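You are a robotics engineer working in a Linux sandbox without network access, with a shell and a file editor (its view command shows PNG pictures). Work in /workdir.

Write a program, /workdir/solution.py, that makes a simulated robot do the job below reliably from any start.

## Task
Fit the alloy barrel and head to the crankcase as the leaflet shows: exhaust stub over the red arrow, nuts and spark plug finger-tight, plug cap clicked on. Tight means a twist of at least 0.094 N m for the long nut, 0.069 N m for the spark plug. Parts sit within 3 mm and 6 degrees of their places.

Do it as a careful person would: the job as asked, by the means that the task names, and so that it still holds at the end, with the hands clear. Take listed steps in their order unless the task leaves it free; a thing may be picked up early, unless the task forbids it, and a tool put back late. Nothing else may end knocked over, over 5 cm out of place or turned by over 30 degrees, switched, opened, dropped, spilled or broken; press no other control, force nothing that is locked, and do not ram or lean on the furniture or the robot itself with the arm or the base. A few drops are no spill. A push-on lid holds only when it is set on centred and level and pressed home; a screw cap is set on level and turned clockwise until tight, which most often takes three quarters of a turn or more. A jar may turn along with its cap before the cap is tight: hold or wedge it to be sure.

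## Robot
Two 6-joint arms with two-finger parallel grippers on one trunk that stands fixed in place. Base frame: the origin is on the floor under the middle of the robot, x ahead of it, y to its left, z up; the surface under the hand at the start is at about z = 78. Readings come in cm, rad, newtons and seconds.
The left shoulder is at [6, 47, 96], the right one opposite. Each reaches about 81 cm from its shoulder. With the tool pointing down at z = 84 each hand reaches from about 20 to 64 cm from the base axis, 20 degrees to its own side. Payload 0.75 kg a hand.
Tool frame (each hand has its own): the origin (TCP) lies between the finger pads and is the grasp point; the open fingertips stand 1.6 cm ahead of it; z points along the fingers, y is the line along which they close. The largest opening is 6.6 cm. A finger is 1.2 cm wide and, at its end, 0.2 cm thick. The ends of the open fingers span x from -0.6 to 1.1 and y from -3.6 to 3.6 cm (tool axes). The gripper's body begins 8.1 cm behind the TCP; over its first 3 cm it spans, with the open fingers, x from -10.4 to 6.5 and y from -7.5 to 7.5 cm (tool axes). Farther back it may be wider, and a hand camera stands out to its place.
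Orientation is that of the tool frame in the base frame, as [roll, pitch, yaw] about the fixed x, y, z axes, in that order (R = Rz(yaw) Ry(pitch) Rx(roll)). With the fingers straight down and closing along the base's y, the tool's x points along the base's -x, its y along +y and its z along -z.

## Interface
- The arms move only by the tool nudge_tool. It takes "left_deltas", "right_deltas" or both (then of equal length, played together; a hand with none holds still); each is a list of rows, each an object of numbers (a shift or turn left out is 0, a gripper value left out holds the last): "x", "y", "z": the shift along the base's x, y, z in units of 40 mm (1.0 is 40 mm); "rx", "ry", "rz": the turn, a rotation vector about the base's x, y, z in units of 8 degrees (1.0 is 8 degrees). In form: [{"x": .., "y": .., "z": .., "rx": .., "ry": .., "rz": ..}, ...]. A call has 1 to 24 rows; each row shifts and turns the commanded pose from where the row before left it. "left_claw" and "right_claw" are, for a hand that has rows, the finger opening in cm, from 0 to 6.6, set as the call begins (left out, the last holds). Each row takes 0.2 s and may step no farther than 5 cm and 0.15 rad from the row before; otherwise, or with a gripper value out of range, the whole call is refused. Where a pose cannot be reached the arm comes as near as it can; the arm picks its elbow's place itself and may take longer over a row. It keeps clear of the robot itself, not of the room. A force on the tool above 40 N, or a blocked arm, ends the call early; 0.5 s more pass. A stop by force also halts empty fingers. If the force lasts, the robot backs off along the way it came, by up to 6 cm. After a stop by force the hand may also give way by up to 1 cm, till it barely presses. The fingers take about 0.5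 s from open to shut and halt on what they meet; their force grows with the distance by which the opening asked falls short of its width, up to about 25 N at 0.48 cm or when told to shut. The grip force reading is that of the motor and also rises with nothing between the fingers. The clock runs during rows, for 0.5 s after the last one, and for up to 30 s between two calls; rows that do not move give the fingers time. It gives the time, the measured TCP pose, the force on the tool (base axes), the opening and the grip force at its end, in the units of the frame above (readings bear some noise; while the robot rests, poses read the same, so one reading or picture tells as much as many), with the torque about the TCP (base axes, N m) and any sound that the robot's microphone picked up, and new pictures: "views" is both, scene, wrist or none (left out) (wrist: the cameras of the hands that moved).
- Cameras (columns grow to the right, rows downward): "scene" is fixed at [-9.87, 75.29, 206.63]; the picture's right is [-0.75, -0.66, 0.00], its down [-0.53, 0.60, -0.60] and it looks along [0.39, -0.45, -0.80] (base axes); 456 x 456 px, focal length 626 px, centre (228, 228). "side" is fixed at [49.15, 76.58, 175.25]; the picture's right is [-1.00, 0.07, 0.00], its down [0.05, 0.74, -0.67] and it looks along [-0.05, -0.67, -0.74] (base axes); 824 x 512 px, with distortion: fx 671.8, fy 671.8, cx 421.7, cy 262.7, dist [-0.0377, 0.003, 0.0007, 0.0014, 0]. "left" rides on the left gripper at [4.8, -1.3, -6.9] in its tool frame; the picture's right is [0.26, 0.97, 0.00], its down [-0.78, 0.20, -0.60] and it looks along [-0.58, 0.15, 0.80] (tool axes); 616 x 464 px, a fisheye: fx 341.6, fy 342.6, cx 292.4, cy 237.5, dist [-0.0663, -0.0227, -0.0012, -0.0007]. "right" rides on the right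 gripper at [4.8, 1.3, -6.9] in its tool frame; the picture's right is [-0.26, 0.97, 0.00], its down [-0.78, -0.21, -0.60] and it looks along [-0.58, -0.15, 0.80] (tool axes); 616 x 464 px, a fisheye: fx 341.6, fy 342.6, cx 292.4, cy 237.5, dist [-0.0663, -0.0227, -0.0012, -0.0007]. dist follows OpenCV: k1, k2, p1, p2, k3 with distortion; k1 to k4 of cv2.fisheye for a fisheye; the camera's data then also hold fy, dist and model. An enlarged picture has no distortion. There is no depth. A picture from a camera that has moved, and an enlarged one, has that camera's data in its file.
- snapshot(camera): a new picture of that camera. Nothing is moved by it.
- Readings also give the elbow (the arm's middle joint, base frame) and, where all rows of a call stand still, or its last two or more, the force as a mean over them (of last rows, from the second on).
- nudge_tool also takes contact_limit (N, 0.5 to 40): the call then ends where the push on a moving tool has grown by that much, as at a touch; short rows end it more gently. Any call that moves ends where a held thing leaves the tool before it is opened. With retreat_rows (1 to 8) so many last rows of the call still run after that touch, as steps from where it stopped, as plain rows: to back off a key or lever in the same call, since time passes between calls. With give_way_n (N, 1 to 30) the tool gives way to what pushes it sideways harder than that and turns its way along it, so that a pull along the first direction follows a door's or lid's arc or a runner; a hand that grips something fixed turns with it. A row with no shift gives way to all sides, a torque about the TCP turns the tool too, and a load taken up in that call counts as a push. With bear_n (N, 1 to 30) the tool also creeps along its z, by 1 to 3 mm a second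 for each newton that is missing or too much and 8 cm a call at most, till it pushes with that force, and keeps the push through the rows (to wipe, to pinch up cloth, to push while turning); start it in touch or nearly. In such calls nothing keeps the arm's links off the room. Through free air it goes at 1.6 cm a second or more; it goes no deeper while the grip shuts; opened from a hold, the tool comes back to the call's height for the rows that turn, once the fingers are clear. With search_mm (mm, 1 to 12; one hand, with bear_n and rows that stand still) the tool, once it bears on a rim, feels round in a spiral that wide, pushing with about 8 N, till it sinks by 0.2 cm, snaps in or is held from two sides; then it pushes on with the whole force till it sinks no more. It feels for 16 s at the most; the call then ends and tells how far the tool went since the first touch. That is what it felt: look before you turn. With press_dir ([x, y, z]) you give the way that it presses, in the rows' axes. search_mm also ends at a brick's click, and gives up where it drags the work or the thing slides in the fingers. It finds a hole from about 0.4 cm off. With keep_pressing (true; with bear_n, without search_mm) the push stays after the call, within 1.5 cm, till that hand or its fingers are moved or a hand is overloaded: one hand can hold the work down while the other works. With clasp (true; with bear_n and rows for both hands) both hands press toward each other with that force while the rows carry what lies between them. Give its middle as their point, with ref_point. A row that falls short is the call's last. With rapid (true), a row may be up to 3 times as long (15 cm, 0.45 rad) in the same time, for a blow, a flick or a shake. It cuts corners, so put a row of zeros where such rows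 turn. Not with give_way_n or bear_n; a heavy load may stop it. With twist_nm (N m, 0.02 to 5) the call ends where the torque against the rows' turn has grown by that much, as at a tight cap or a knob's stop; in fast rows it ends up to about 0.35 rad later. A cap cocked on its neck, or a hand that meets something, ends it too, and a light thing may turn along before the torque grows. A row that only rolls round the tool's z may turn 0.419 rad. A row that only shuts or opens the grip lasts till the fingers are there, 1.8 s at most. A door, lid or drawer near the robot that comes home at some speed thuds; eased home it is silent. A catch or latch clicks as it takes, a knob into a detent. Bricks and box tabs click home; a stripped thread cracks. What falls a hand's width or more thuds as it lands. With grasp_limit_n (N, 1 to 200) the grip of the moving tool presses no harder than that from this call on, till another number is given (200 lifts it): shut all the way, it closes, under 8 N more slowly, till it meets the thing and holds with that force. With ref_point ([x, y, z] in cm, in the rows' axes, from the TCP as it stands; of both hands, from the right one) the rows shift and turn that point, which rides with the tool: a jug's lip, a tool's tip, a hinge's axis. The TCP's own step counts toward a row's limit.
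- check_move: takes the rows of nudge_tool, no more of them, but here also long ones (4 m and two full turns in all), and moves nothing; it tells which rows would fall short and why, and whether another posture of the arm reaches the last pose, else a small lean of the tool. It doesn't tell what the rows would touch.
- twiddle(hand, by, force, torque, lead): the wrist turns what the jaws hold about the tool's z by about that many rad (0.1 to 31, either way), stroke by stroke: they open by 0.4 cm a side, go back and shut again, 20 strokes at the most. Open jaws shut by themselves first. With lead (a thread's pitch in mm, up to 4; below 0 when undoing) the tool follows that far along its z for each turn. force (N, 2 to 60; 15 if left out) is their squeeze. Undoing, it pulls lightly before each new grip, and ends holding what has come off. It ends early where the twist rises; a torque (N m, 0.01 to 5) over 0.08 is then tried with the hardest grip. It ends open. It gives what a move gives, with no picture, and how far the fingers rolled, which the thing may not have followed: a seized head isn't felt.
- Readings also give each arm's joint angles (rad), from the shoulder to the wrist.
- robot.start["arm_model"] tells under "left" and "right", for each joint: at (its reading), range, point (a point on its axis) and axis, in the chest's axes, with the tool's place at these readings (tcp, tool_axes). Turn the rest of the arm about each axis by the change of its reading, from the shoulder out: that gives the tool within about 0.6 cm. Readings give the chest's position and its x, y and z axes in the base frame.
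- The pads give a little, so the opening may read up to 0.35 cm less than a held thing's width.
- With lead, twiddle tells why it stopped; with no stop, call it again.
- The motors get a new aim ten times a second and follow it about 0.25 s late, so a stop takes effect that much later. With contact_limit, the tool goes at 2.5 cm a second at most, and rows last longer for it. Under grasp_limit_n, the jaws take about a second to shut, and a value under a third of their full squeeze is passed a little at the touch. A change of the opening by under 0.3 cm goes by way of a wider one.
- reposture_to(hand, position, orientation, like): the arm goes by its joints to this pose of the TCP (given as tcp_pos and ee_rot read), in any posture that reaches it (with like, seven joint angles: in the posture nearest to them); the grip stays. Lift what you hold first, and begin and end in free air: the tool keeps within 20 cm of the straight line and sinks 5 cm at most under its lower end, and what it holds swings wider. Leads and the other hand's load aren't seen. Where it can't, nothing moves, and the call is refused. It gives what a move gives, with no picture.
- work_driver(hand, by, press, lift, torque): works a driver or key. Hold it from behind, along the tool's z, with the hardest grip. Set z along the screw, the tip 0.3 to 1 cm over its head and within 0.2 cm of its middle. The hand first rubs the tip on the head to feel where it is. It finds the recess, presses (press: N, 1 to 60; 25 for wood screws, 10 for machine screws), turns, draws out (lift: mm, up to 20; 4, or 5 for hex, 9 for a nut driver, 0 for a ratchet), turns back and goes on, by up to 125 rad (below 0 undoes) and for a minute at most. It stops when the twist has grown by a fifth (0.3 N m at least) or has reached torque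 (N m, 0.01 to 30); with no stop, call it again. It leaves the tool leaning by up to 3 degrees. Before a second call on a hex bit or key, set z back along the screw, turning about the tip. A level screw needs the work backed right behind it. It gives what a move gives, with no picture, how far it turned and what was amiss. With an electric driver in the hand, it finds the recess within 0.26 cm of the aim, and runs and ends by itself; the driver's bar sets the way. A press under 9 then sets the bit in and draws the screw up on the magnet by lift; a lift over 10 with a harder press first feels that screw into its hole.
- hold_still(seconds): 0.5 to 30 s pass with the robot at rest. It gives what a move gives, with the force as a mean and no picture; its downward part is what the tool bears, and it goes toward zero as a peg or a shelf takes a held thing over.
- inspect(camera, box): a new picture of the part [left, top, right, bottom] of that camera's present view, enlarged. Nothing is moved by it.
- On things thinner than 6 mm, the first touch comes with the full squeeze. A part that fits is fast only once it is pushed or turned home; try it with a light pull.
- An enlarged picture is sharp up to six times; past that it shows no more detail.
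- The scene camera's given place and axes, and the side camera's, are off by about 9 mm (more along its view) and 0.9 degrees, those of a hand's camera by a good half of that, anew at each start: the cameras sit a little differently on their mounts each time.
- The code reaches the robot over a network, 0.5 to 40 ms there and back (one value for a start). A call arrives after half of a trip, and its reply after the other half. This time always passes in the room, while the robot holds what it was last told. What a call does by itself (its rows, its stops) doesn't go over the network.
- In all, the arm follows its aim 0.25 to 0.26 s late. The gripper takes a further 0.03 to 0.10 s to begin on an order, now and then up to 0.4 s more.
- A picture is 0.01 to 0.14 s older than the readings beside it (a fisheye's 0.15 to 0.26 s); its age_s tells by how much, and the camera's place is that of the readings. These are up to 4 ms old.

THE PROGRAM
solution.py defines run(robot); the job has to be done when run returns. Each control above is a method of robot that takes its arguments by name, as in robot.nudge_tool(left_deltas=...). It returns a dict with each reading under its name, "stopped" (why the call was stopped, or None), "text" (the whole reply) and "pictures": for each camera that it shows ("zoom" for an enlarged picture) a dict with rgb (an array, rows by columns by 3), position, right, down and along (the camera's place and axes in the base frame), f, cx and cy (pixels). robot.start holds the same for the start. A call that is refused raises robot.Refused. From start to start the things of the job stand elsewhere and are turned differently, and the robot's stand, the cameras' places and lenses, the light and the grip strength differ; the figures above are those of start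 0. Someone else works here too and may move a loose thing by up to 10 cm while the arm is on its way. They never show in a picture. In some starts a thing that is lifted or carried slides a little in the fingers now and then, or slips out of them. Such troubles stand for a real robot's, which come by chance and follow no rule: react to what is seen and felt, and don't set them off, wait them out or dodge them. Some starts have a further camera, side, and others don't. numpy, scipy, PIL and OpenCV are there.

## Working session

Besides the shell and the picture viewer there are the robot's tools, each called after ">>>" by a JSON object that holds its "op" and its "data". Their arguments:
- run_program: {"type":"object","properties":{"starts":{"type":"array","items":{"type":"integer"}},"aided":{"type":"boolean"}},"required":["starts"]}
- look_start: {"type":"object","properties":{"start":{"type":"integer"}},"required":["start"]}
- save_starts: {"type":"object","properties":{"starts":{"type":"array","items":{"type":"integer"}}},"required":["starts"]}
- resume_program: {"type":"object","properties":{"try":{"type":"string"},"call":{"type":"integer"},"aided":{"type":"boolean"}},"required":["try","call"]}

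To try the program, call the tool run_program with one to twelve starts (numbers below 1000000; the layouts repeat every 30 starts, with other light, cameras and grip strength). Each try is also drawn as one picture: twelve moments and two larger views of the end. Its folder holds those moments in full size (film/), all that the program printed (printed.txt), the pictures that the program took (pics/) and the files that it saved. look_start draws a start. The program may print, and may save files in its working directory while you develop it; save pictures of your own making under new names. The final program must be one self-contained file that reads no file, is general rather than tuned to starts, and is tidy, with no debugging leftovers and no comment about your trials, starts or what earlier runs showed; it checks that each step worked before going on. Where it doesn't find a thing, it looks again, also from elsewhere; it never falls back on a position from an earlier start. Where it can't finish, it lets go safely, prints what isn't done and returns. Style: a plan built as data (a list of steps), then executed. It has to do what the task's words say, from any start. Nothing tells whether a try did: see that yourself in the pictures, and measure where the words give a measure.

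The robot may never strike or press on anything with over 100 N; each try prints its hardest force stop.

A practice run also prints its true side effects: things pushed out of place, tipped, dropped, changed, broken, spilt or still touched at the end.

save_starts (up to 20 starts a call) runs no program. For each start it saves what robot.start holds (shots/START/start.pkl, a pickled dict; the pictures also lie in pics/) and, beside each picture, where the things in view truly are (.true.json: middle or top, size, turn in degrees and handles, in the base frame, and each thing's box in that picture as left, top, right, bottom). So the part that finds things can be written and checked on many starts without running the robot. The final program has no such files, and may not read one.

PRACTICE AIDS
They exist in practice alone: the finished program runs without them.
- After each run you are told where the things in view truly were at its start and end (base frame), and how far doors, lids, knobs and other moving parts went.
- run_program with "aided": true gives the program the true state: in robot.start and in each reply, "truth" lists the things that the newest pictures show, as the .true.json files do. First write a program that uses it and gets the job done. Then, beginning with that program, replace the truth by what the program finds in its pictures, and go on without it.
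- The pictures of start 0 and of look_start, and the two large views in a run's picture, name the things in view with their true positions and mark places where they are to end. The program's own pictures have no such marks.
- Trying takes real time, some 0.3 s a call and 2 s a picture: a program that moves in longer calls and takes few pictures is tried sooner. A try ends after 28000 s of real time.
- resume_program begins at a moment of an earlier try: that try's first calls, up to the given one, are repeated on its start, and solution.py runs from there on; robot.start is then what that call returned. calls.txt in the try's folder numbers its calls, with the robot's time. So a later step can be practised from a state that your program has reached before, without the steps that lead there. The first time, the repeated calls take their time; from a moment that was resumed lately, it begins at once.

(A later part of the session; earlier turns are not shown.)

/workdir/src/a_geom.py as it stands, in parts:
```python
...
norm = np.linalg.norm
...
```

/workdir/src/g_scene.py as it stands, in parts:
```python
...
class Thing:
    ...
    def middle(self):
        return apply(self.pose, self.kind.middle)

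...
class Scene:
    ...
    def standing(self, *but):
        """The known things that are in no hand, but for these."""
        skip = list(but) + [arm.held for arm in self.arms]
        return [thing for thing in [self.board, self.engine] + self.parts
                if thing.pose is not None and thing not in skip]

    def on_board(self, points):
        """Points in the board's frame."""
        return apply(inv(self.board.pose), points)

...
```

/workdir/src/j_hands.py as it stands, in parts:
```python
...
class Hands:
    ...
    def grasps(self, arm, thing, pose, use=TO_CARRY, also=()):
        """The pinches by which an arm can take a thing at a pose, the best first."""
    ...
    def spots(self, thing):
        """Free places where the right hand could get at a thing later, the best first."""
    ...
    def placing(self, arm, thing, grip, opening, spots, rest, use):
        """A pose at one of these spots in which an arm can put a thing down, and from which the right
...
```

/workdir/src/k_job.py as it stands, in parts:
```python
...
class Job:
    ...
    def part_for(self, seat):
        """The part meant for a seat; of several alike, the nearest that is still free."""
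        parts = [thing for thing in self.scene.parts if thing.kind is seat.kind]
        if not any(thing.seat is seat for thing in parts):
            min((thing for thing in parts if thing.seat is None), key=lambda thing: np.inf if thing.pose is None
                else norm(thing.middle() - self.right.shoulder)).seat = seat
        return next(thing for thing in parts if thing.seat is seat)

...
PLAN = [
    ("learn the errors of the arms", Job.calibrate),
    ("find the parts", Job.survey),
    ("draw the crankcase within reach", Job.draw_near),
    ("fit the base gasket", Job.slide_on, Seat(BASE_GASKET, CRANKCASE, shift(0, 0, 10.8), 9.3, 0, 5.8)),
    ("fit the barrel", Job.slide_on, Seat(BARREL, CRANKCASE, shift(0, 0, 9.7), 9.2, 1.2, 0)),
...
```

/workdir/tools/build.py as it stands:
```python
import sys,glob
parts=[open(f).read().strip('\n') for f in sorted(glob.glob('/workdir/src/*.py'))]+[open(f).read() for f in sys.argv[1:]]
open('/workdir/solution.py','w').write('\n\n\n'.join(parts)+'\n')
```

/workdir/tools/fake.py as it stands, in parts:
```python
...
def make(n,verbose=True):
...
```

```bash
cd /workdir && cat src/j_*.py; cat tools/fake.py tools/fakeall.sh
```

```text
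# ---------------------------------------------------------------- handling

CLEAR = 2.5             # how far the fingers, or a load, rise above what they leave
SWING = 0.025           # rad that the crankcase turns per cm drawn, for each cm of lever
NEAR = 47.3             # from the right shoulder: as far as the hand can work upright on the engine


def strain(q):
    """How awkward a posture is: stretched out, near the wrist's straight line, or much twisted."""
    return (2 * max(0, 0.85 - q[2]) + 2 * max(0, 0.6 - q[4]) + 0.3 * abs(q[3]) + 0.05 * abs(q[5])
            + 2 * max(0, abs(q[5]) - 2.5))


def rise_over(kind, pose, tool):
    """How far the tool must rise from a grasp to be clear of the thing."""
    top = apply(pose, kind.skin)[:, 2].max()
    return top - apply(tool, EZ * TIP)[2] + CLEAR


def foot_gaps(poses, points):
    """The distances of points from the crankcase's foot, for each of its poses."""
    local = np.array([apply(inv(pose), points)[:, :2] for pose in poses])
    return norm(np.maximum(np.abs(local) - FOOT_HALF, 0), axis=2)


def towed(pose, stud, goals):
    """The poses, a centimetre apart, through which the crankcase goes when drawn toward these goals."""
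    poses = [pose]
    for goal in goals:
        while norm(goal[:2] - pose[:2, 3]) > 0.6 and len(poses) < 60:
            step, pivot = unit((goal - pose[:3, 3]) * [1, 1, 0]), apply(pose, stud)
            pose = shift(step) @ spun(pose, SWING * np.cross(pivot - pose[:3, 3], step)[2], pivot)
            poses.append(pose)
    return poses


class Hands:
    """Picks things up, puts them down, and draws the crankcase along."""

    def __init__(self, scene, sight):
        self.scene, self.sight = scene, sight
        self.right = scene.arms[0]
        self.lane = []          # the poses through which the crankcase is still to go

    # -- planning

    def grasps(self, arm, thing, pose, use=TO_CARRY, also=()):
        """The pinches by which an arm can take a thing at a pose, the best first."""
        scene, kind = self.scene, thing.kind
        things = (scene.standing() if thing is scene.engine else scene.standing(thing)) + list(also)
        loose = [other for other in things if other not in (scene.board, thing)]
        numbers = np.flatnonzero(kind.pinches.use >= use)
        tools = pose @ kind.pinches.pose[numbers]
        wrists = tools[:, :3, 3] - HAND_LENGTH * tools[:, :3, 2] - arm.shoulder
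        slants = np.abs(tools[:, 2, 1])
        costs = kind.pinches.cost[numbers] + 2 * (tools[:, 2, 2] + slants)
        likely = (tools[:, 2, 2] < -0.5) & (slants < 0.52) & (norm(wrists, axis=1) < 61.5)
        order = np.argsort(np.where(likely, costs, np.inf), kind="stable")[:likely.sum()]
        for batch in np.split(order, range(40, len(order), 40)):
            ranked = []
            for k in batch[scene.might_fit(arm, tools[batch], kind.pinches.opening[numbers[batch]], things)]:
                pinch, q = kind.holds[numbers[k]], arm.solve(tools[k])
                if q is not None:
                    tight = max(0, 1.2 - scene.clearance(arm, q, pinch.opening, None, loose))
                    ranked.append((costs[k] + strain(q) + 2 * tight, k, pinch))
            for _, k, pinch in sorted(ranked):
                if scene.reach(arm, tools[k], rise_over(kind, pose, tools[k]), pinch.opening, things) is not None:
                    yield pinch

    def gettable(self, thing, also=()):
        return any(next(self.grasps(arm, thing, thing.pose, also=also), None) for arm in self.scene.arms)

    def finished(self):
        """The engine as it will stand in the end."""
        return Thing(ENGINE, self.lane[-1] if self.lane else self.scene.engine.pose)

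    def spots(self, thing):
        """Free places where the right hand could get at a thing later, the best first."""
        scene, kind = self.scene, thing.kind
        local = level_grid((-12, -63), (12.1, 24), 1.0, 0.0).reshape(-1, 3)
        inside = (BOARD_HALF - np.abs(local[:, :2])).min(axis=1)
        local[inside < 0, 2] = TABLE - BOARD_TOP
        points = apply(scene.board.pose, local)
        reach = norm((points - self.right.shoulder)[:, :2], axis=1)
        room = foot_gaps([scene.engine.pose] + self.lane, points).min(axis=0)
        for other in scene.standing(thing, scene.board, scene.engine):
            outline = apply(other.pose, other.kind.skin)[:, :2]
            room = np.minimum(room, cKDTree(outline).query(points[:, :2])[0])
        room -= min(kind.radius, 6)
        free = (((inside > kind.foot + 0.5) | (inside < -kind.radius - 1.5)) & (room > 1.5)
                & (FIXTURES.gap(local) > kind.foot + 0.7) & (reach > 30) & (reach < 68))
        costs = (0.03 * norm(points - thing.middle(), axis=1) + 0.3 * np.maximum(0, 5 - room)
                 + 0.1 * np.maximum(0, -6 - local[:, 0]) + 0.1 * np.maximum(0, reach - 52)
                 + 0.3 * np.maximum(0, 15 - norm((points - self.finished().middle())[:, :2], axis=1)))
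        if kind in (BARREL, HEAD):
            costs += 0.15 * (local[:, 1] - local[:, 0])
        return points[free][np.argsort(costs[free])]

    def placing(self, arm, thing, grip, opening, spots, rest, use):
        """A pose at one of these spots in which an arm can put a thing down, and from which the right
        hand can take it for a use; None if there is none."""
        scene, things = self.scene, self.scene.standing(thing)
        for spot in spots if (rest @ inv(grip))[2, 2] < -0.55 else ():
            yaws = np.arange(0, 360, 15) * DEG if tilt_of(rest) < 1 else (
                self.right.bearing(spot) + np.arange(-130, -40, 20) * DEG)
            poses = [flat(*spot, yaw) @ rest for yaw in yaws]
            ranked = [(strain(q), k) for k, q in enumerate(arm.solve(pose @ inv(grip)) for pose in poses)
                      if q is not None]
            for pose in [poses[k] for _, k in sorted(ranked)[:6]]:
                tool = shift(0, 0, 0.6) @ pose @ inv(grip)
                if (scene.reach(arm, tool, rise_over(thing.kind, pose, tool), opening, things) is not None
                        and next(self.grasps(self.right, thing, pose, use, [self.finished()]), None)):
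                    return pose
        return None

    def setting(self, arm, thing, choice):
        """A pinch among these, and a pose at which the thing can be put down with it: upright if
        that can be done, else lying with its top toward the right shoulder."""
        spots, rests = self.spots(thing), thing.kind.rests
        spots = spots[norm(spots - arm.shoulder, axis=1) < 76]
        aims = [(rests[0], TO_MOUNT), (rests[0], TO_STAND)] + [(rest, TO_STAND) for rest in rests[1:]]
        for aim, batch, pinch in itertools.product(aims, (spots[:8:2], spots[8:50:3], spots[50:250:8]), choice):
            pose = self.placing(arm, thing, pinch.grip, pinch.opening, batch, *aim)
            if pose is not None:
                return pinch, pose
        return None, None

    # -- doing

    def pick(self, arm, thing, pinch):
        """Closes the fingers on a thing, after a look from just above it."""
        planned = thing.pose
        rise = rise_over(thing.kind, planned, planned @ pinch.pose)
        arm.jaws(pinch.opening)
        self.scene.go(arm, arm.solve(shift(0, 0, rise) @ planned @ pinch.pose))
        if not self.sight.measure(arm, thing):
            thing.lose()
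            raise Setback(f"the {thing.kind.name} is not where it was")
        grasp = thing.pose @ pinch.pose
        arm.poise(shift(0, 0, rise - CLEAR + 0.5) @ grasp, 0.12, EZ * TIP)
        if arm.sink(grasp[2, 3]) > 0.5:
            arm.lift(rise)
            raise Setback(f"the fingers do not get down round the {thing.kind.name}")
        if pinch.use == TO_MOUNT:
            arm.settle(grasp, 0.08, EZ * TIP, tries=6)
        grip = inv(arm.tool()) @ grasp @ pinch.grip
        arm.jaws(0)
        if not -0.45 < arm.opening - pinch.width < 0.55:
            arm.jaws(pinch.opening)
            arm.lift(rise)
            raise Setback(f"the fingers missed the {thing.kind.name}")
        centring = (inv(arm.tool()) @ grasp @ shift(EZ * TIP))[1, 3]
        arm.held, arm.grip, arm.pinch = thing, shift(0, -centring, 0) @ grip, pinch
        thing.rest_on(None)
        self.sight.calibration.marks.clear()

    def take(self, arm, thing, pinch):
        self.pick(arm, thing, pinch)
        goal = shift(0, 0, CLEAR + 1.5) @ arm.tool()
        arm.straight(goal, 5.0)
        self.check_grip(arm)

    def check_grip(self, arm):
        """Makes sure that the load is still in the fingers, and sees how it sits there."""
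        thing = arm.held
        if arm.opening < 0.4:
            thing.pose, arm.held = arm.tool() @ arm.grip, None
            thing.lose()
            raise Setback(f"the {thing.kind.name} slipped out of the fingers")
        return self.sight.measure_grip(arm)

    def let_go(self, arm, opening):
        arm.held.pose, arm.held = arm.tool() @ arm.grip, None
        arm.jaws(opening)

    def release(self, arm):
        """Opens the fingers and draws them off upward."""
        above = shift(0, 0, rise_over(arm.held.kind, arm.tool() @ arm.grip, arm.tool())) @ arm.tool()
        self.let_go(arm, arm.pinch.opening)
        arm.straight(above, 5.0)

    def put_down(self, arm):
        """Sets the load down at a free place near the right arm."""
        thing = arm.held
        _, pose = self.setting(arm, thing, [arm.pinch._replace(grip=arm.grip)])
        if pose is None:
            raise Setback(f"there is no place to put the {thing.kind.name} down")
        self.scene.go(arm, arm.solve(shift(0, 0, CLEAR + 0.5) @ pose @ inv(arm.grip), 0.05))
        self.check_grip(arm)
        tool = pose @ inv(arm.grip)
        arm.poise(shift(0, 0, 1) @ tool, 0.3, tries=4)
        arm.sink(tool[2, 3] - 0.15, 5.0)
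        self.release(arm)
        thing.pose = pose
        if not self.sight.measure(arm, thing):
            thing.lose()

    def shift_over(self, thing):
        """Takes a thing with either hand, and puts it down within the right arm's reach."""
        arms = sorted(self.scene.arms, key=lambda arm: norm(thing.middle() - arm.shoulder) + 5 * arm.outward)
        for use, arm in itertools.product((TO_STAND, TO_CARRY), arms):
            unlike = {}
            for pinch in itertools.islice(self.grasps(arm, thing, thing.pose, use), 80):
                unlike.setdefault(tuple((pinch.grip[:3, 2] * 4).round()), pinch)
            pinch, _ = self.setting(arm, thing, list(unlike.values()))
            if pinch:
                self.take(arm, thing, pinch)
                return self.put_down(arm)
        raise Setback(f"neither hand can get at the {thing.kind.name}")

    def fetch(self, thing, usable):
        """Gets a thing into the right hand with a usable grip, moving it about first if need be."""
        for _ in range(6):
            for arm in self.scene.arms:
                if arm is self.right and arm.held is thing and usable(arm.grip, arm.pinch):
                    return
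                if arm.held:
                    self.put_down(arm)
            self.sight.search([thing])
            pinch = next((pinch for pinch in self.grasps(self.right, thing, thing.pose, TO_MOUNT)
                          if usable(pinch.grip, pinch)), None)
            if pinch:
                self.take(self.right, thing, pinch)
            else:
                self.shift_over(thing)
        raise Setback(f"the {thing.kind.name} will not sit well in the fingers")

    # -- the crankcase, which is too heavy to lift

    def leading_stud(self, goal):
        """The stud, in the crankcase's frame, that best faces both a goal and the right arm."""
        back = inv(self.scene.engine.pose)
        heading = unit(apply(back, [goal, self.right.shoulder])[:, :2]).sum(axis=0)
        return np.r_[STUDS[np.argmax(STUDS @ heading)], DECK]

    def within_reach(self):
        return norm((self.scene.engine.middle() - self.right.shoulder)[:2]) < NEAR

    def lanes(self):
        """Ways that bring the crankcase near the right arm, past the board's pegs, with their costs."""
        scene, start = self.scene, self.scene.engine.pose
        fixtures = apply(scene.board.pose, np.concatenate(FIXTURES.solids[:len(PEGS + RISERS)]))
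        here = scene.on_board(start[:3, 3])
        if self.within_reach():
            yield 4 * max(0, 7 - scene.inside_board(start[:3, 3])), [start]
        for local in level_grid((-7.5, -25.5), (6.1, 0), 1.5, 0.0).reshape(-1, 3):
            goal = apply(scene.board.pose, local)
            if not 36 < norm((goal - self.right.shoulder)[:2]) < NEAR - 1.2 or norm(local - here) < 1.5:
                continue
            for bend in (0, 0.6):
                goals = [apply(scene.board.pose, here + bend * (local - here) * [0.3, 1, 0]), goal]
                poses = towed(start, self.leading_stud(np.mean(goals, axis=0)), goals)
                gaps = foot_gaps(poses, fixtures)
                tight = np.maximum(0, np.minimum(gaps[0], 2.5) - gaps.min(axis=0)).max()
                yield len(poses) + 20 * tight + 4 * max(0, 9.5 - scene.inside_board(goal)), poses

    def plan_lane(self):
        """Chooses the crankcase's way; gives the things that it would sweep along or shut in."""
        scene, engine = self.scene, self.scene.engine
        start, parts, options = engine.pose, scene.standing(scene.board, engine), []
        stuck = [thing for thing in parts if not self.gettable(thing)]
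        for cost, poses in self.lanes():
            gaps = [foot_gaps(poses, apply(thing.pose, thing.kind.skin)).min(axis=1) for thing in parts]
            swept = [thing for thing, gap in zip(parts, gaps)
                     if gap.min() < min(gap[0] - 0.3, 1.5 + 0.25 * thing.kind.height) or gap[-1] <= 0]
            options.append((cost + sum(30 if thing in stuck else 6 for thing in swept), poses, swept))
        best = (np.inf, [], [])
        for cost, poses, swept in sorted(options, key=lambda option: option[0])[:60]:
            if cost < best[0]:
                engine.pose = poses[-1]
                cost += 60 * sum(not self.gettable(thing) for thing in stuck)
                best = min(best, (cost, poses, swept), key=lambda option: option[0])
        engine.pose, self.lane = start, best[1]
        if not self.lane:
            raise Setback("the board has no place within the right arm's reach")
        return [thing for thing in parts if thing not in stuck
                and (thing in best[2] or not self.gettable(thing, [self.finished()]))]

    def tow(self):
        """Draws the crankcase by a stud, one stroke along its lane."""
        scene, arm, engine = self.scene, self.right, self.scene.engine
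        for length in (9, 5, 3):
            poses = self.lane[:length + 1]
            stud = self.leading_stud(poses[-1][:3, 3])
            track = np.array([apply(pose, stud) - apply(poses[0], stud) for pose in poses[1:]])
            for pinch in self.grasps(arm, engine, engine.pose):
                path = [arm.solve(shift(way) @ engine.pose @ pinch.pose) for way in track]
                if norm(pinch.pose[:2, 3] - stud[:2]) < 2 and all(
                        q is not None and scene.clearance(arm, q, things=scene.standing(engine)) > 0.5 for q in path):
                    return self.stroke(pinch, stud, track, yaw_of(poses[-1] @ inv(poses[0])))
        raise Setback("no stud of the crankcase can be reached")

    def stroke(self, pinch, stud, track, swing):
        """Draws a stud along a track, bearing some of the weight, and more where the foot catches."""
        arm, engine = self.right, self.scene.engine
        self.pick(arm, engine, pinch)
        lead, start = arm.lead(), arm.tool()
        try:
            arm.lift(0.8, 3.0)
            for way in track:
                gone = (arm.tool() - start)[:3, 3]
                up = -0.3 if gone[2] > 0.3 else 0.3 * (norm(arm.force[:2]) > 21 and arm.force[2] > -13)
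                arm.straight(shift(*(way - gone)[:2], up) @ arm.tool(), 3.0)
            arm.ease(lead)
        finally:
            self.release(arm)
            pivot = apply(engine.pose, stud)
            level = flat(*pivot, yaw_of(engine.pose) + swing) @ shift(-stud)
            poses = [spun(level, angle * DEG, pivot) for angle in sorted(range(-42, 43, 7), key=abs)]
            if not self.sight.relocate(arm, engine, poses, False, 1.5):
                engine.lose()

    def draw_near(self):
        """Brings the crankcase to where the right hand can work on it from straight above."""
        for _ in range(24):
            self.sight.search([self.scene.engine] + self.scene.parts)
            in_the_way = self.plan_lane()
            if in_the_way:
                self.shift_over(max(in_the_way, key=lambda thing: thing.kind.size))
            elif len(self.lane) > 1:
                self.tow()
            else:
                self.lane = []
                return
        raise Setback("the crankcase does not come within reach")
exec(open('/workdir/tools/env.py').read())
sys.path.insert(0,'/workdir/tools');from lay import things
from scipy.spatial.transform import Rotation as Rot
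class Fake:
    def __init__(s,n):
        s.start=pickle.load(open(f'/workdir/shots/{n}/start.pkl','rb'));s.r={k:v for k,v in s.start.items() if k not in('pictures',)};s.r['stopped']=None;s.n=0;s.t=0
    def nudge_tool(s,**k):
        h='left' if 'left_deltas' in k else 'right';a=s.arms[h];T=a.__dict__.setdefault('T',link_poses(a.q)[-1]);s.n+=1
        for row in k[h+'_deltas']:
            d=np.array([row[x] for x in ROW_KEYS])*ROW_UNITS;assert norm(d[:3])<5 and norm(d[3:])<.15,d;T=moved(T,d);s.t+=.2
        a.T=T;q=joints_for(T);s.t+=.5
        s.r[h+'_joint angles']=np.insert(q*np.where(np.equal(JOINT_AXES,2),-a.outward,1),2,0);s.r[h+'_tcp_pos']=T[:3,3]+a.shoulder;s.r[h+'_ee_rot']=Rot.from_matrix(T[:3,:3]).as_euler('xyz')
        if h+'_claw' in k: s.r[h+'_gripper_width']=k[h+'_claw'] or s.w
        return dict(s.r)
PLAY[:]=0
def truepose(t,kind,B=None):
    c=np.array(t['centre']);yaw=t['yaw']*DEG;tilt=t.get('tilt') or 0
    if tilt>70: return flat(*c[:2],78 if c[2]<79.4 else 79.2,yaw)@kind.rests[1]
    P=flat(*c[:2],t['foot_top_z'][0],yaw)
    if kind is BARREL: P=P@shift(0,.65,0)
    if tilt: m=apply(P,kind.middle);m[2]=c[2];P=shift(m)@turn(EY*tilt*DEG)@turn(EZ*yaw)@shift(-kind.middle)
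    return P
def make(n,verbose=True):
    robot=Fake(n);job=Job(robot);robot.arms={a.side:a for a in job.scene.arms};sc=job.scene
    for t in things(n):
        if 'board' in t['name']: sc.board.pose=flat(*t['centre'][:2],BOARD_TOP,(t['yaw']+90)*DEG)
        th=next((x for x in [sc.engine]+sc.parts if x.kind.name==t['name'] and x.pose is None),None)
        if th: th.pose=truepose(t,th.kind)
    for a in sc.arms: a.follow([np.r_[a.q[0],sc.home(a)[1:5],a.q[5]]])
    sc.surveyed=True
    return robot,job
Sight.measure=Sight.measure_grip=lambda *a,**k:True
Sight.relocate=lambda s,arm,th,poses,*a:setattr(th,"pose",flat(*poses[0][:2,3],79.2,yaw_of(poses[0]))) or True
Sight.refit=lambda *a,**k:(None,None)
Sight.find_arrow=Sight.sight_mark=lambda *a,**k:None
Job.look_at_seat=lambda s,seat:setattr(s.part_for(seat),'pose',s.base_of(seat).pose@seat.pose)
_roll=Arm.roll
def roll(s,a,*b,**k):
    _roll(s,a*(.1 if a>0 else 1),.1,1);return a>0
Arm.roll=roll
LOG=[]
_pick,_rel=Hands.pick,Hands.release
def pick(s,arm,thing,pinch):
    arm.robot.w=pinch.width;T=thing.pose@pinch.pose;LOG.append(f'{arm.side[0].upper()}:{thing.kind.name.split()[-1][:6]}({thing.middle()[0]:.0f},{thing.middle()[1]:.0f})L{180-tilt_of(T)/DEG:.0f}');_pick(s,arm,thing,pinch)
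def rel(s,arm):
    th=arm.held;_rel(s,arm);m=th.middle();LOG[-1]+='!' if m[2]>89.5 and th.kind is not CRANKCASE else f'>({m[0]:.0f},{m[1]:.0f})'+('_' if tilt_of(th.pose)>1 else '')
Hands.pick,Hands.release=pick,rel
if __name__=='__main__':
  for n in map(int,sys.argv[1:]):
    robot,job=make(n);LOG.clear();t0=time.time()
    try:
        for name,f,*a in PLAN[2:]: f(job,*a)
        res='ok'
    except Setback as e:
        res=f'FAIL {name}: {e}'
        if 'free way' in res:
            import traceback;L=[f for f,_ in traceback.walk_tb(e.__traceback__)][-1].f_locals;a=L['arm']
            for q in (a.q,L['goal']): res+=f"\n  {a.tool(q)[:3,3]} q{q} "+str([(t.kind.name,round(c,2)) for t in job.scene.standing() for c in [job.scene.clearance(a,q,load=L['load'],things=[t])] if c<2.5])
    print(n,res,f'cpu {time.time()-t0:.0f} calls {robot.n} t {robot.t:.0f}',' '.join(LOG) if res!='ok' or len(sys.argv)<4 else len(LOG),flush=True)
cd /workdir; export OMP_NUM_THREADS=1 OPENBLAS_NUM_THREADS=1
(python3 tools/fake.py $(seq 0 2 28) > /tmp/f0.txt 2>&1 & python3 tools/fake.py $(seq 1 2 29) > /tmp/f1.txt 2>&1; wait); cat /tmp/f0.txt /tmp/f1.txt | sort -n | sed -E 's/calls [0-9]+ t [0-9]+ //' | cut -c1-700
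```

```bash
cd /workdir && cat exp/dev.py exp/r1.py fix.py tools/log.sh; ls runs | tail -8; ls tools exp
```

```text
import pickle,os,time,glob,traceback
np.set_printoptions(suppress=True,linewidth=200,precision=2)
class Proxy:
    def __init__(s,r): s.r=r;s.n=0;s.start=r.start;s.Refused=r.Refused;s.truth=r.start.get('truth',[]);s.t=r.start['t']
    def __getattr__(s,k):
        def f(**a):
            s.n+=1;o=getattr(s.r,k)(**a);s.t=o.get('t',s.t)
            if o.get('truth') and k=='inspect': s.truth=o['truth']
            tx=[l for l in o['text'].split('\n') if l and not l.startswith(('left_','right_','t:','chest','truth'))] if k not in('inspect','snapshot') else []
            if (o.get('stopped') and 'torque grew' not in o['stopped']) or k not in('nudge_tool','inspect','snapshot') or any('joints allow' not in l and 'stopped' not in l for l in tx): log(' ',k,{x:y for x,y in a.items() if 'deltas' not in x},'|'.join(l for l in tx if 'joints allow' not in l)[:600])
            return o
        return f
LOGF=open('log.txt','w')
def log(*a): print(f'[{P.n} {P.t:.0f}s]',*a,file=LOGF,flush=True)
def pp(kind,T): return f'{apply(T,kind.middle)} y{yaw_of(T)/DEG:.1f} t{tilt_of(T)/DEG:.1f}'
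def tru(kind,T):
    c=[t for t in P.truth if t['name']==kind.name]
    if not c: return ''
    t=min(c,key=lambda t:norm(t['centre']-apply(T,kind.middle)));return f"| true {t['centre']} y{t.get('yaw')} t{t.get('tilt')} z{t.get('foot_top_z')}"
def keep(view,items,tag,**more):
    img=view.rgb.copy()
    for sh,po in items:
        for p in view.outline(sh,po)[1]: cv2.circle(img,tuple(np.round(p*16).astype(int)),16,(255,0,255),-1,cv2.LINE_AA,4)
    cv2.putText(img,f'{P.n} {tag}',(5,22),0,.7,(255,255,0),2);cv2.imwrite(f'o_{P.n:04d}.jpg',img[...,::-1])
    VIEWS.append(dict(n=P.n,jpg=cv2.imencode('.jpg',view.rgb,[cv2.IMWRITE_JPEG_QUALITY,97,cv2.IMWRITE_JPEG_SAMPLING_FACTOR,cv2.IMWRITE_JPEG_SAMPLING_FACTOR_444])[1],f=view.f,cx=view.centre[0]+.5,cy=view.centre[1]+.5,pose=view.pose,tag=tag,fit=[po for _,po in items],truth=P.truth,**more))
VIEWS=[];LAST={}
def patch(cls,name):
    old=getattr(cls,name)
    def deco(f): setattr(cls,name,lambda *a,**k:f(old,*a,**k))
    return deco
_refit=refit
def refit(*a,**k):
    LAST['fit']=_refit(*a,**k);return LAST['fit']
@patch(Sight,'refit')
def _(old,s,arm,thing,poses,*a,**k):
    v,f=old(s,arm,thing,poses,*a,**k)
    if v is None: log('   refit',thing.kind.name,'out of view');return v,f
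    g=LAST['fit'];held=arm.held is thing;K=thing.kind;R=arm.tool()[:3,:3] if held else np.eye(3)
    keep(v,[(K.shape,g.pose)],f'{K.name} {merit(g):.2f}',kind=K.name,tool=arm.tool(),w=arm.opening,held=held,start=poses[0])
    log('   grip' if held else '   refit',arm.side[0],K.name,f'm{merit(g):.2f} n{g.count}','' if f else 'BAD','d',(apply(g.pose,K.middle)-apply(poses[0],K.middle))@R,(turn_of(g.pose@inv(poses[0]))@R/DEG).round(1),pp(K,g.pose),tru(K,g.pose),f'w{arm.opening}' if held else '')
    return v,f
@patch(Sight,'convinces')
def _(old,s,arm,v,K,g):
    r=old(s,arm,v,K,g);keep(v,[(K.shape,g.pose)],f'? {K.name} {merit(g):.2f} {r}',kind=K.name,tool=arm.tool(),w=arm.opening,wood=s.woods[arm]);log('   examine',arm.side[0],K.name,f'm{merit(g):.2f} n{g.count}',r,pp(K,g.pose),tru(K,g.pose));return r
@patch(Sight,'identify')
def _(old,s,arm,v,missing,*a):
    keep(v,[],'sweep',tool=arm.tool(),w=arm.opening,wood=s.woods[arm],board=s.scene.board.pose);log('  sweep',arm.side[0],v.on_level(v.size/2,79.2)[0],[t.kind.name for t in missing]);return old(s,arm,v,missing,*a)
@patch(Hands,'pick')
def _(old,s,arm,thing,pinch):
    ck();log(' PICK',arm.side,thing.kind.name,pp(thing.kind,thing.pose),f'lean {180-tilt_of(thing.pose@pinch.pose)/DEG:.0f} use {pinch.use} cost {pinch.cost:.1f}');old(s,arm,thing,pinch);log('   closed',arm.opening,'of',round(pinch.width,2))
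@patch(Hands,'release')
def _(old,s,arm,*a):
    log(' RELEASE',arm.held.kind.name,pp(arm.held.kind,arm.tool()@arm.grip),'w',arm.opening,'F',arm.force);return old(s,arm,*a)
@patch(Arm,'settle')
def _(old,s,pose,within=.06,point=(0,0,0),*a,**k):
    n=P.n;r=old(s,pose,within,point,*a,**k);log('   settle',r,P.n-n,apply(s.tool(),point)-apply(pose,point),(turn_of(s.tool()@inv(pose))/DEG).round(1));return r
@patch(Arm,'sink')
def _(old,s,*a,**k):
    T=s.tool();r=old(s,*a,**k);log('   sink left',round(r,2),'moved',(s.tool()-T)[:3,3],(turn_of(s.tool()@inv(T))/DEG).round(1),'F',s.force);return r
@patch(Job,'insert')
def _(old,s,seat,*a):
    ck();log(' INSERT',seat.kind.name);return old(s,seat,*a)
@patch(Sight,'sight_fingers')
def _(old,s,arm):
    r=old(s,arm);log('   fingers',arm.side,r,arm.errors[9:12],arm.errors[12:]/DEG);return r
@patch(Arm,'roll')
def _(old,s,by,*a,**k):
    q=s.q[5];r=old(s,by,*a,**k)
    if by>0 or s.reply['stopped']: log(f'   roll {q:.2f}>{s.q[5]:.2f}','STOP' if s.reply['stopped'] else '','lag',round(turn_of(inv(link_poses(s.q)[-1])@s.aim)[2]*1000),'Mz',s.reply['right_wrist_torque'][2],'w',s.opening,'tip',round(apply(inv(LAST['job'].scene.engine.pose)@s.tool(),EZ*TIP)[2],2))
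    return r
def _ids(): return {**{k.name:k for k in PARTS+[CRANKCASE,WORKPLACE]},'robot':P,**{f'seat{i}':s[2] for i,s in reversed(list(enumerate(PLAN))) if len(s)>2}}
def ck():
    I={id(v):k for k,v in _ids().items()}
    class Pk(pickle.Pickler):
        def persistent_id(s,o): return I.get(id(o)) or ('cls:'+o.__name__ if isinstance(o,type) and globals().get(o.__name__) is o else None)
    with open(f'ck_{P.n:04d}.pkl','wb') as f: Pk(f).dump((LAST['job'],LAST['step'],P.n))
def begin(robot):
    global P
    P=Proxy(robot)
    if robot.start['t']>0:
        I=_ids()
        class Un(pickle.Unpickler):
            def persistent_load(s,k): return globals()[k[4:]] if k.startswith('cls:') else I[k]
        job,step,P.n=Un(open(open('/workdir/resume.txt').read().strip(),'rb')).load()
        if os.path.exists('/workdir/fix.py'): exec(open('/workdir/fix.py').read(),globals(),dict(job=job))
        for a in job.scene.arms:
            q=a.q
            if 'left_tcp_pos' in robot.start: a.take(robot.start);log('resumed',a.side,(a.q-q)*1000)
    else: job,step=Job(P),0
    LAST.update(job=job,step=step);return job,step
def end(): pickle.dump(VIEWS,open('views.pkl','wb'));log('cpu',round(time.process_time()))
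def steps(job,first,last):
    for i in range(first,last):
        name,f,*a=PLAN[i];LAST['step']=i;ck();log('STEP',i,name)
        for attempt in range(2):
            try: f(job,*a);break
            except Setback as e: log('SETBACK',e)
        else: return False
        if i==0: log([(a.errors[:6]/DEG).round(1) for a in job.scene.arms],pp(WORKPLACE,job.scene.board.pose))
    LAST['step']=last;ck();return True
def run(robot):
    job,step=begin(robot)
    try: steps(job,step,7)
    except Exception: log(traceback.format_exc())
    end()
for t in job.scene.parts+[job.scene.engine,job.scene.board]:
    if 'pose' in t.__dict__: t.place=t.__dict__.pop('pose');t.carrier=None
for a in job.scene.arms: a.__dict__.setdefault('sounds',[])
#!/bin/bash
# last run's log, compact
d=${1:-$(ls -d /workdir/runs/* | tail -1)}
sed -E 's/ +/ /g; s/\[ /[/g; s/ \]/]/g; s/-0\.( |\])/0\1/g; s/, /,/g' $d/log.txt | cut -c1-${W:-230}
026_start152
027_start152
028_start152
029_start152
030_start152
031_start152
032_start152
033_start152
exp:
base0.py
bps.pkl
bviews.pkl
c1.py
d1.py
d10.py
d11.py
d12.py
d2.py
d3.py
d4.py
d5.py
d6.py
d9.py
dev.py
dims2.py
e10.py
e11.py
e8.py
e9.py
fsets.pkl
k1.py
k2.py
k3.py
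k4.py
k5.py
k6.py
k7.py
k8.py
p1.py
p2.py
p3.py
r1.py
r2.py
r3.py
r4.py
r5.py
r6.py
t1.py
t2.py
t3.py
ut.py
v1.py
v2.py
v3.py
v4.py
v5.py
v6.py
v7.py
v8.py
v9.py

tools:
build.py
ck.py
dims.py
env.py
fake.py
fakeall.sh
lay.py
log.sh
mont.py
rolls.sh
sub.py
```

```bash
cd /workdir && export OMP_NUM_THREADS=1 OPENBLAS_NUM_THREADS=1; python3 tools/build.py; cat tools/env.py tools/lay.py; python3 tools/fake.py 0 6; python3 tools/fake.py 15 14
```

```text
import sys,pickle,glob,json,time
for _f in sorted(glob.glob('/workdir/src/*.py')): exec(compile(open(_f).read(),_f,'exec'))
np.set_printoptions(suppress=True,linewidth=190,precision=2)
def campose(z): return frame(z['position'],z['along'],z['right'])
def draw(view,items,img=None,col=(255,0,255)):
    img=view.rgb.copy() if img is None else img
    for sh,po in items:
        _,px,n=view.outline(sh,po)
        for p in px: cv2.circle(img,tuple(np.round(p*16).astype(int)),16,col,-1,cv2.LINE_AA,4)
    return img
def save(ims,name='m',cols=3,scale=1):
    ims=[cv2.resize(i,(int(616*scale),int(616*scale)),interpolation=cv2.INTER_AREA) for i in ims]
    cols=min(cols,len(ims))
    while len(ims)%cols: ims.append(0*ims[0])
    cv2.imwrite(f'/workdir/pics/{name}.png',np.vstack([np.hstack(ims[i:i+cols]) for i in range(0,len(ims),cols)])[...,::-1])
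def plot(panels,name='p',W=1400,H=150):
    out=[]
    for title,curves in panels:
        im=np.full((H,W,3),255,np.uint8);xs=np.concatenate([c[0] for c in curves]);ys=np.concatenate([c[1] for c in curves])
        x0,x1,y0,y1=xs.min(),xs.max(),ys.min(),ys.max()+1e-9
        for (x,y),col in zip(curves,[(200,0,0),(0,0,220),(0,150,0),(0,0,0)]):
            P=np.c_[(np.array(x)-x0)/(x1-x0)*(W-20)+10,H-8-(np.array(y)-y0)/(y1-y0)*(H-16)].astype(np.int32)
            cv2.polylines(im,[P],False,col,1,cv2.LINE_AA)
            for p in P: cv2.circle(im,tuple(map(int,p)),2,col,-1)
        cv2.putText(im,f'{title} [{y0:.2f},{y1:.2f}]',(5,14),0,.45,(0,0,0),1);im[-1]=128;out.append(im)
    cv2.imwrite(f'/workdir/pics/{name}.png',np.vstack(out))
import inspect as _i
from scipy.spatial import cKDTree
def bundle(fn,groups,fixed=(),iters=8,sig0=4,**init):
    """groups: list of [views,pose,prior]; fn(view,**par)"""
    par={k:v.default for k,v in list(_i.signature(fn).parameters.items())[1:]};par.update(init)
    names=[k for k in par if k not in fixed];n=len(names);means=[g[1].copy() for g in groups];N=n+6*len(groups)
    for it in range(iters):
        sig=max(.9,sig0*.7**it);H=np.zeros((N,N));H[:n,:n]=30*np.eye(n);g0=np.zeros(N);rows=[]
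        for i,(views,po,prior) in enumerate(groups):
            sl=slice(n+6*i,n+6*i+6);H[sl,sl]=prior;g0[sl]=-prior@six_of(inv(means[i])@po)
            for v in views:
                pts,px,nr=v.outline(fn(v,**par),po)
                if len(pts)<5: continue
                J=np.zeros((len(pts),N));J[:,sl]=edge_rates(v,po,pts,nr)
                for j,k in enumerate(names):
                    p2,px2,_=v.outline(fn(v,**{**par,k:par[k]+1e-6}),po)
                    if len(p2)!=len(pts):
                        d,ix=cKDTree(p2).query(pts);px2=np.where(d[:,None]<1e-4,px2[ix],px)
                    J[:,j]=((px2-px)*nr).sum(1)/1e-6
                o,s=v.edges_near(px,nr,int(2.5*sig+2));rows.append((J,o,s))
        J,o,s=map(np.concatenate,zip(*rows));x=np.zeros(N)
        for _ in range(8):
            m=s*np.exp(-.5*((o-(J@x)[:,None])/sig)**2);m/=m.sum(1,keepdims=True)+.1
            A=J.T@(J*m.sum(1,keepdims=True))/sig**2+H;x=np.linalg.solve(A,J.T@(m*o).sum(1)/sig**2+g0)
        for j,k in enumerate(names): par[k]+=x[j]
        for i,g in enumerate(groups): g[1]=g[1]@pose_of(x[n+6*i:n+6*i+6])
    sd=np.sqrt(np.diag(np.linalg.inv(A)))
    print(fn.__name__,', '.join(f'{k}={par[k]:.3f}'+(f'(±{sd[j]:.2f})' if sd[j]>.015 else '') for j,k in enumerate(names)),'match',m.sum(1).mean().round(2))
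    return par,np.array([six_of(inv(a)@g[1]) for a,g in zip(means,groups)])*[1,1,1,57.3,57.3,57.3]
RUNS=['/workdir/runs/010_start121']+sorted(glob.glob('/workdir/runs/011_start*'))
def load(run):
    D=pickle.load(open(run+'/log.pkl','rb'));A={}
    for side,(sh,mount,err) in D['arms'].items():
        a=Arm.__new__(Arm);a.side=side;a.outward=1 if side=='left' else -1;a.shoulder,a.mount,a.errors=sh,mount,err;A[side]=a
    D['A']=A
    T={t['name']:t for t in D['truth']};n=[k for k in D['marks'] if not T[k].get('tilt')]
    P=np.array([D['marks'][k][0][:2,3] for k in n]);Q=np.array([T[k]['centre'][:2] for k in n]);p,q=P-P.mean(0),Q-Q.mean(0)
    yaw=np.arctan2((p[:,0]*q[:,1]-p[:,1]*q[:,0]).sum(),(p*q).sum());D['G']=flat(*Q.mean(0),0,yaw)@shift(*-P.mean(0),0)
    return D
def viewof(D,z,true=True):
    a=D['A'][z['hand']];T=(D['G'] if true else np.eye(4))@a.tool(z['q']);return View(z,T@a.eye(),[(fingers(z['w']),T)])
import json,pickle,glob
def things(s):
    th={}
    for f in glob.glob(f'/workdir/shots/{s}/pics/*.true.json'):
        for t in json.load(open(f))['things']:
            th[(t['name'],tuple(t['centre']))]=t
    return [th[k] for k in sorted(th)]
if __name__=='__main__':
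  ab={'alloy barrel':'BAR','base gasket':'BG','copper head gasket':'CG','crankcase':'CC','cylinder head':'HD','engine parts board':'brd','long nut':'n','plug cap':'cap','spark plug':'sp'}
  for s in list(range(30))+[30,31,60,61]:
    st=pickle.load(open(f'shots/{s}/start.pkl','rb'))
    print('==',s,st['left_tcp_pos'],st['right_tcp_pos'],st['chest position'][2], 'side' in st['pictures'])
    print('  ',' | '.join(f"{ab.get(t['name'],t['name'])} {t['centre'][0]},{t['centre'][1]},{t['centre'][2]} y{t.get('yaw')}"+(f" T{t['tilt']}" if t.get('tilt') else '') for t in things(s) if 'scale' not in t['name']))
0 FAIL fit the head gasket: neither hand can get at the copper head gasket cpu 5 calls 154 t 217 R:barrel(59,-28)L0>(61,-74) R:head(42,-37)L0>(58,-57) R:crankc(59,-11)L30>(58,-20) R:crankc(57,-19)L30>(55,-28) R:crankc(55,-28)L30>(48,-31) R:gasket(46,6)L20! R:barrel(61,-74)L10!
6 FAIL fit the base gasket: neither hand can get at the base gasket cpu 5 calls 106 t 142 R:barrel(58,-26)L0>(55,-60) R:head(38,-17)L0>(52,-44) R:crankc(59,-7)L29>(57,-16) R:crankc(56,-15)L30>(48,-17) R:crankc(49,-19)L30>(43,-19)
15 FAIL fit the head gasket: neither hand can get at the copper head gasket cpu 6 calls 167 t 231 R:barrel(62,-39)L0>(61,-74) R:head(44,-40)L0>(58,-57) R:nut(61,-22)L15>(58,-45) R:crankc(57,-10)L30>(57,-19) R:crankc(56,-19)L30>(54,-28) R:crankc(54,-28)L30>(48,-33) R:gasket(46,6)L20! R:barrel(61,-74)L0!
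14 FAIL fit the base gasket: neither hand can get at the base gasket cpu 7 calls 108 t 145 R:barrel(62,-27)L0>(56,-64) R:head(44,-28)L0>(53,-48) R:crankc(62,-6)L38>(56,-13) R:crankc(55,-11)L30>(49,-18) R:crankc(49,-18)L30>(45,-22)
```

View /workdir/start0/pics/000_side.png

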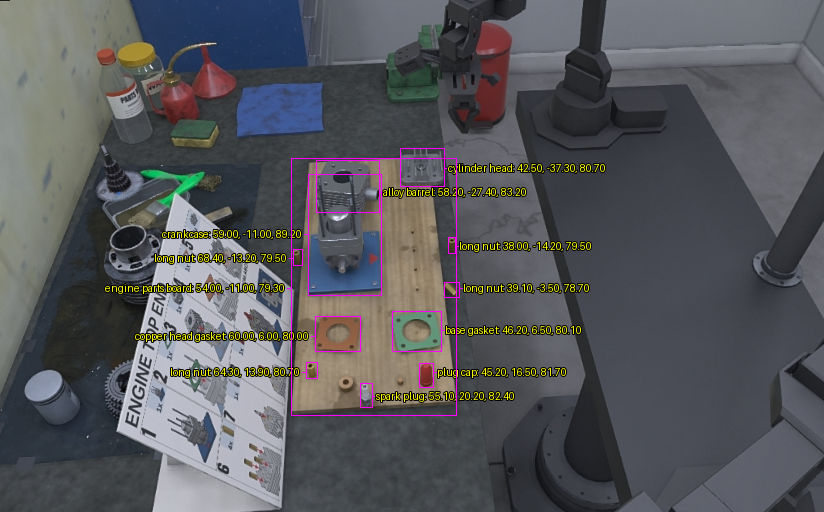

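```bash
cd /workdir && export OMP_NUM_THREADS=1 OPENBLAS_NUM_THREADS=1; cat > exp/p4.py <<'E'
__name__='x';exec(open('/workdir/tools/fake.py').read())
for n in map(int,sys.argv[1:]):
    robot,job=make(n)
    try:
        for name,f,*a in PLAN[2:]: f(job,*a)
        print(n,'ok');continue
    except Setback as e: print(n,name,e)
    th=job.part_for(a[0]);H=job.hands;sc=job.scene
    print(' part',th.middle(),sc.on_board(th.middle()),'engine',sc.on_board(sc.engine.middle()),'shoulder',sc.on_board(job.right.shoulder))
    print(' others',[(t.kind.name[-4:],sc.on_board(t.middle())[:2].round()) for t in sc.standing(sc.board,sc.engine,th)])
    sp=H.spots(th);print(' spots',len(sp))
    for arm in sc.arms:
        g=list(itertools.islice(H.grasps(arm,th,th.pose,0),80));s=sp[norm(sp-arm.shoulder,axis=1)<76]
        print(' ',arm.side,len(g),len(s),sc.on_board(s[:12])[:,:2].round().tolist() if len(s) else '')
        if g:
            good=[]
            for k,spot in enumerate(s):
                if any(H.placing(arm,th,p.grip,p.opening,[spot],th.kind.rests[0],1) is not None for p in g[:6]): good.append((k,sc.on_board(spot)[:2].round().tolist()))
                if len(good)>8: break
            print('   good',good)
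E
python3 exp/p4.py 0 6 & python3 exp/p4.py 14 15 > /tmp/o.txt; wait; cat /tmp/o.txt
```

```text
0 fit the head gasket neither hand can get at the copper head gasket
 part [60.    6.   80.05] [ 6.   17.    0.85] engine [ -4.32 -21.18   9.96] shoulder [-48.   -36.    16.79]
 others [('sket', array([ -4., -21.])), ('rrel', array([ -4., -21.])), ('head', array([  4., -46.])), (' nut', array([-16.,  -3.])), (' nut', array([-15.,   8.])), (' nut', array([10., 25.])), (' nut', array([14., -2.])), ('plug', array([ 1., 31.])), (' cap', array([-9., 28.]))]
 spots 249
  right 0 249 [[-3.0, -4.0], [-4.0, 0.0], [-3.0, -1.0], [-2.0, -3.0], [-2.0, -4.0], [-2.0, -2.0], [-3.0, 0.0], [-2.0, -1.0], [-3.0, 1.0], [-1.0, -3.0], [-2.0, 0.0], [-1.0, -2.0]]
  left 14 48 [[-4.0, 0.0], [-3.0, 0.0], [-3.0, 1.0], [-2.0, 0.0], [-2.0, 1.0], [-2.0, 2.0], [-3.0, 4.0], [-1.0, 1.0], [-2.0, 3.0], [-4.0, 5.0], [-3.0, 5.0], [-1.0, 2.0]]
   good [(6, [-3.0, 4.0]), (9, [-4.0, 5.0]), (10, [-3.0, 5.0]), (14, [-3.0, 6.0]), (15, [-2.0, 5.0]), (18, [-2.0, 6.0])]
6 fit the base gasket neither hand can get at the base gasket
 part [39.7  20.2  80.05] [-7.9  17.5   0.85] engine [ -4.22 -22.69   9.96] shoulder [-41.57 -49.69  16.8 ]
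 others [('sket', array([ 6., 17.])), ('rrel', array([  7., -63.])), ('head', array([  4., -47.])), (' nut', array([-14.,  -4.])), (' nut', array([-6.,  2.])), (' nut', array([-5., -9.])), (' nut', array([-4., -6.])), ('plug', array([-2., 31.])), (' cap', array([ 9., 30.]))]
 spots 119
  right 0 119 [[6.0, -9.0], [7.0, -9.0], [7.0, -8.0], [-10.0, -39.0], [6.0, -8.0], [7.0, -7.0], [8.0, -9.0], [-10.0, -40.0], [7.0, -6.0], [8.0, -8.0], [-9.0, -39.0], [8.0, -10.0]]
  left 80 71 [[6.0, -9.0], [7.0, -9.0], [7.0, -8.0], [6.0, -8.0], [7.0, -7.0], [8.0, -9.0], [7.0, -6.0], [8.0, -8.0], [8.0, -10.0], [5.0, -9.0], [6.0, -7.0], [7.0, -5.0]]
   good []
14 fit the base gasket neither hand can get at the base gasket
 part [41.2  16.5  80.05] [-7.8  17.5   0.85] engine [ -4.24 -21.11   9.96] shoulder [-42.98 -45.99  16.81]
 others [('sket', array([ 6., 17.])), ('rrel', array([  7., -63.])), ('head', array([  4., -47.])), (' nut', array([-16.,  -5.])), (' nut', array([-16.,  19.])), (' nut', array([-12.,  26.])), (' nut', array([6., 7.])), ('plug', array([-6., 33.])), (' cap', array([-9.,  0.]))]
 spots 149
  right 0 149 [[1.0, -4.0], [2.0, -3.0], [2.0, -4.0], [3.0, -4.0], [1.0, -3.0], [3.0, -3.0], [0.0, -5.0], [-1.0, -5.0], [0.0, -4.0], [4.0, -4.0], [-3.0, -6.0], [1.0, -5.0]]
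  left 80 96 [[1.0, -4.0], [2.0, -3.0], [2.0, -4.0], [3.0, -4.0], [1.0, -3.0], [3.0, -3.0], [0.0, -5.0], [-1.0, -5.0], [0.0, -4.0], [4.0, -4.0], [-3.0, -6.0], [1.0, -5.0]]
   good [(65, [-1.0, 0.0]), (71, [-1.0, 1.0])]
15 fit the head gasket neither hand can get at the copper head gasket
 part [60.    6.   80.05] [ 6.   17.    0.85] engine [ -4.4  -22.66   9.96] shoulder [-47.99 -35.99  16.79]
 others [('sket', array([ -4., -23.])), ('rrel', array([ -4., -23.])), ('head', array([  4., -46.])), (' nut', array([-15.,  14.])), (' nut', array([-11.,  33.])), (' nut', array([-8., 26.])), (' nut', array([  4., -34.])), ('plug', array([-2., 34.])), (' cap', array([10., 35.]))]
 spots 273
  right 0 273 [[-4.0, -5.0], [-3.0, -4.0], [-3.0, -5.0], [-4.0, 0.0], [-2.0, -4.0], [-3.0, -1.0], [-2.0, -3.0], [-2.0, -2.0], [-3.0, 0.0], [-1.0, -4.0], [-2.0, -1.0], [-3.0, 1.0]]
  left 16 48 [[-4.0, 0.0], [-3.0, 0.0], [-3.0, 1.0], [-2.0, 0.0], [-2.0, 1.0], [-2.0, 2.0], [-4.0, 5.0], [-3.0, 4.0], [-1.0, 1.0], [-2.0, 3.0], [-3.0, 5.0], [-1.0, 2.0]]
   good []
```

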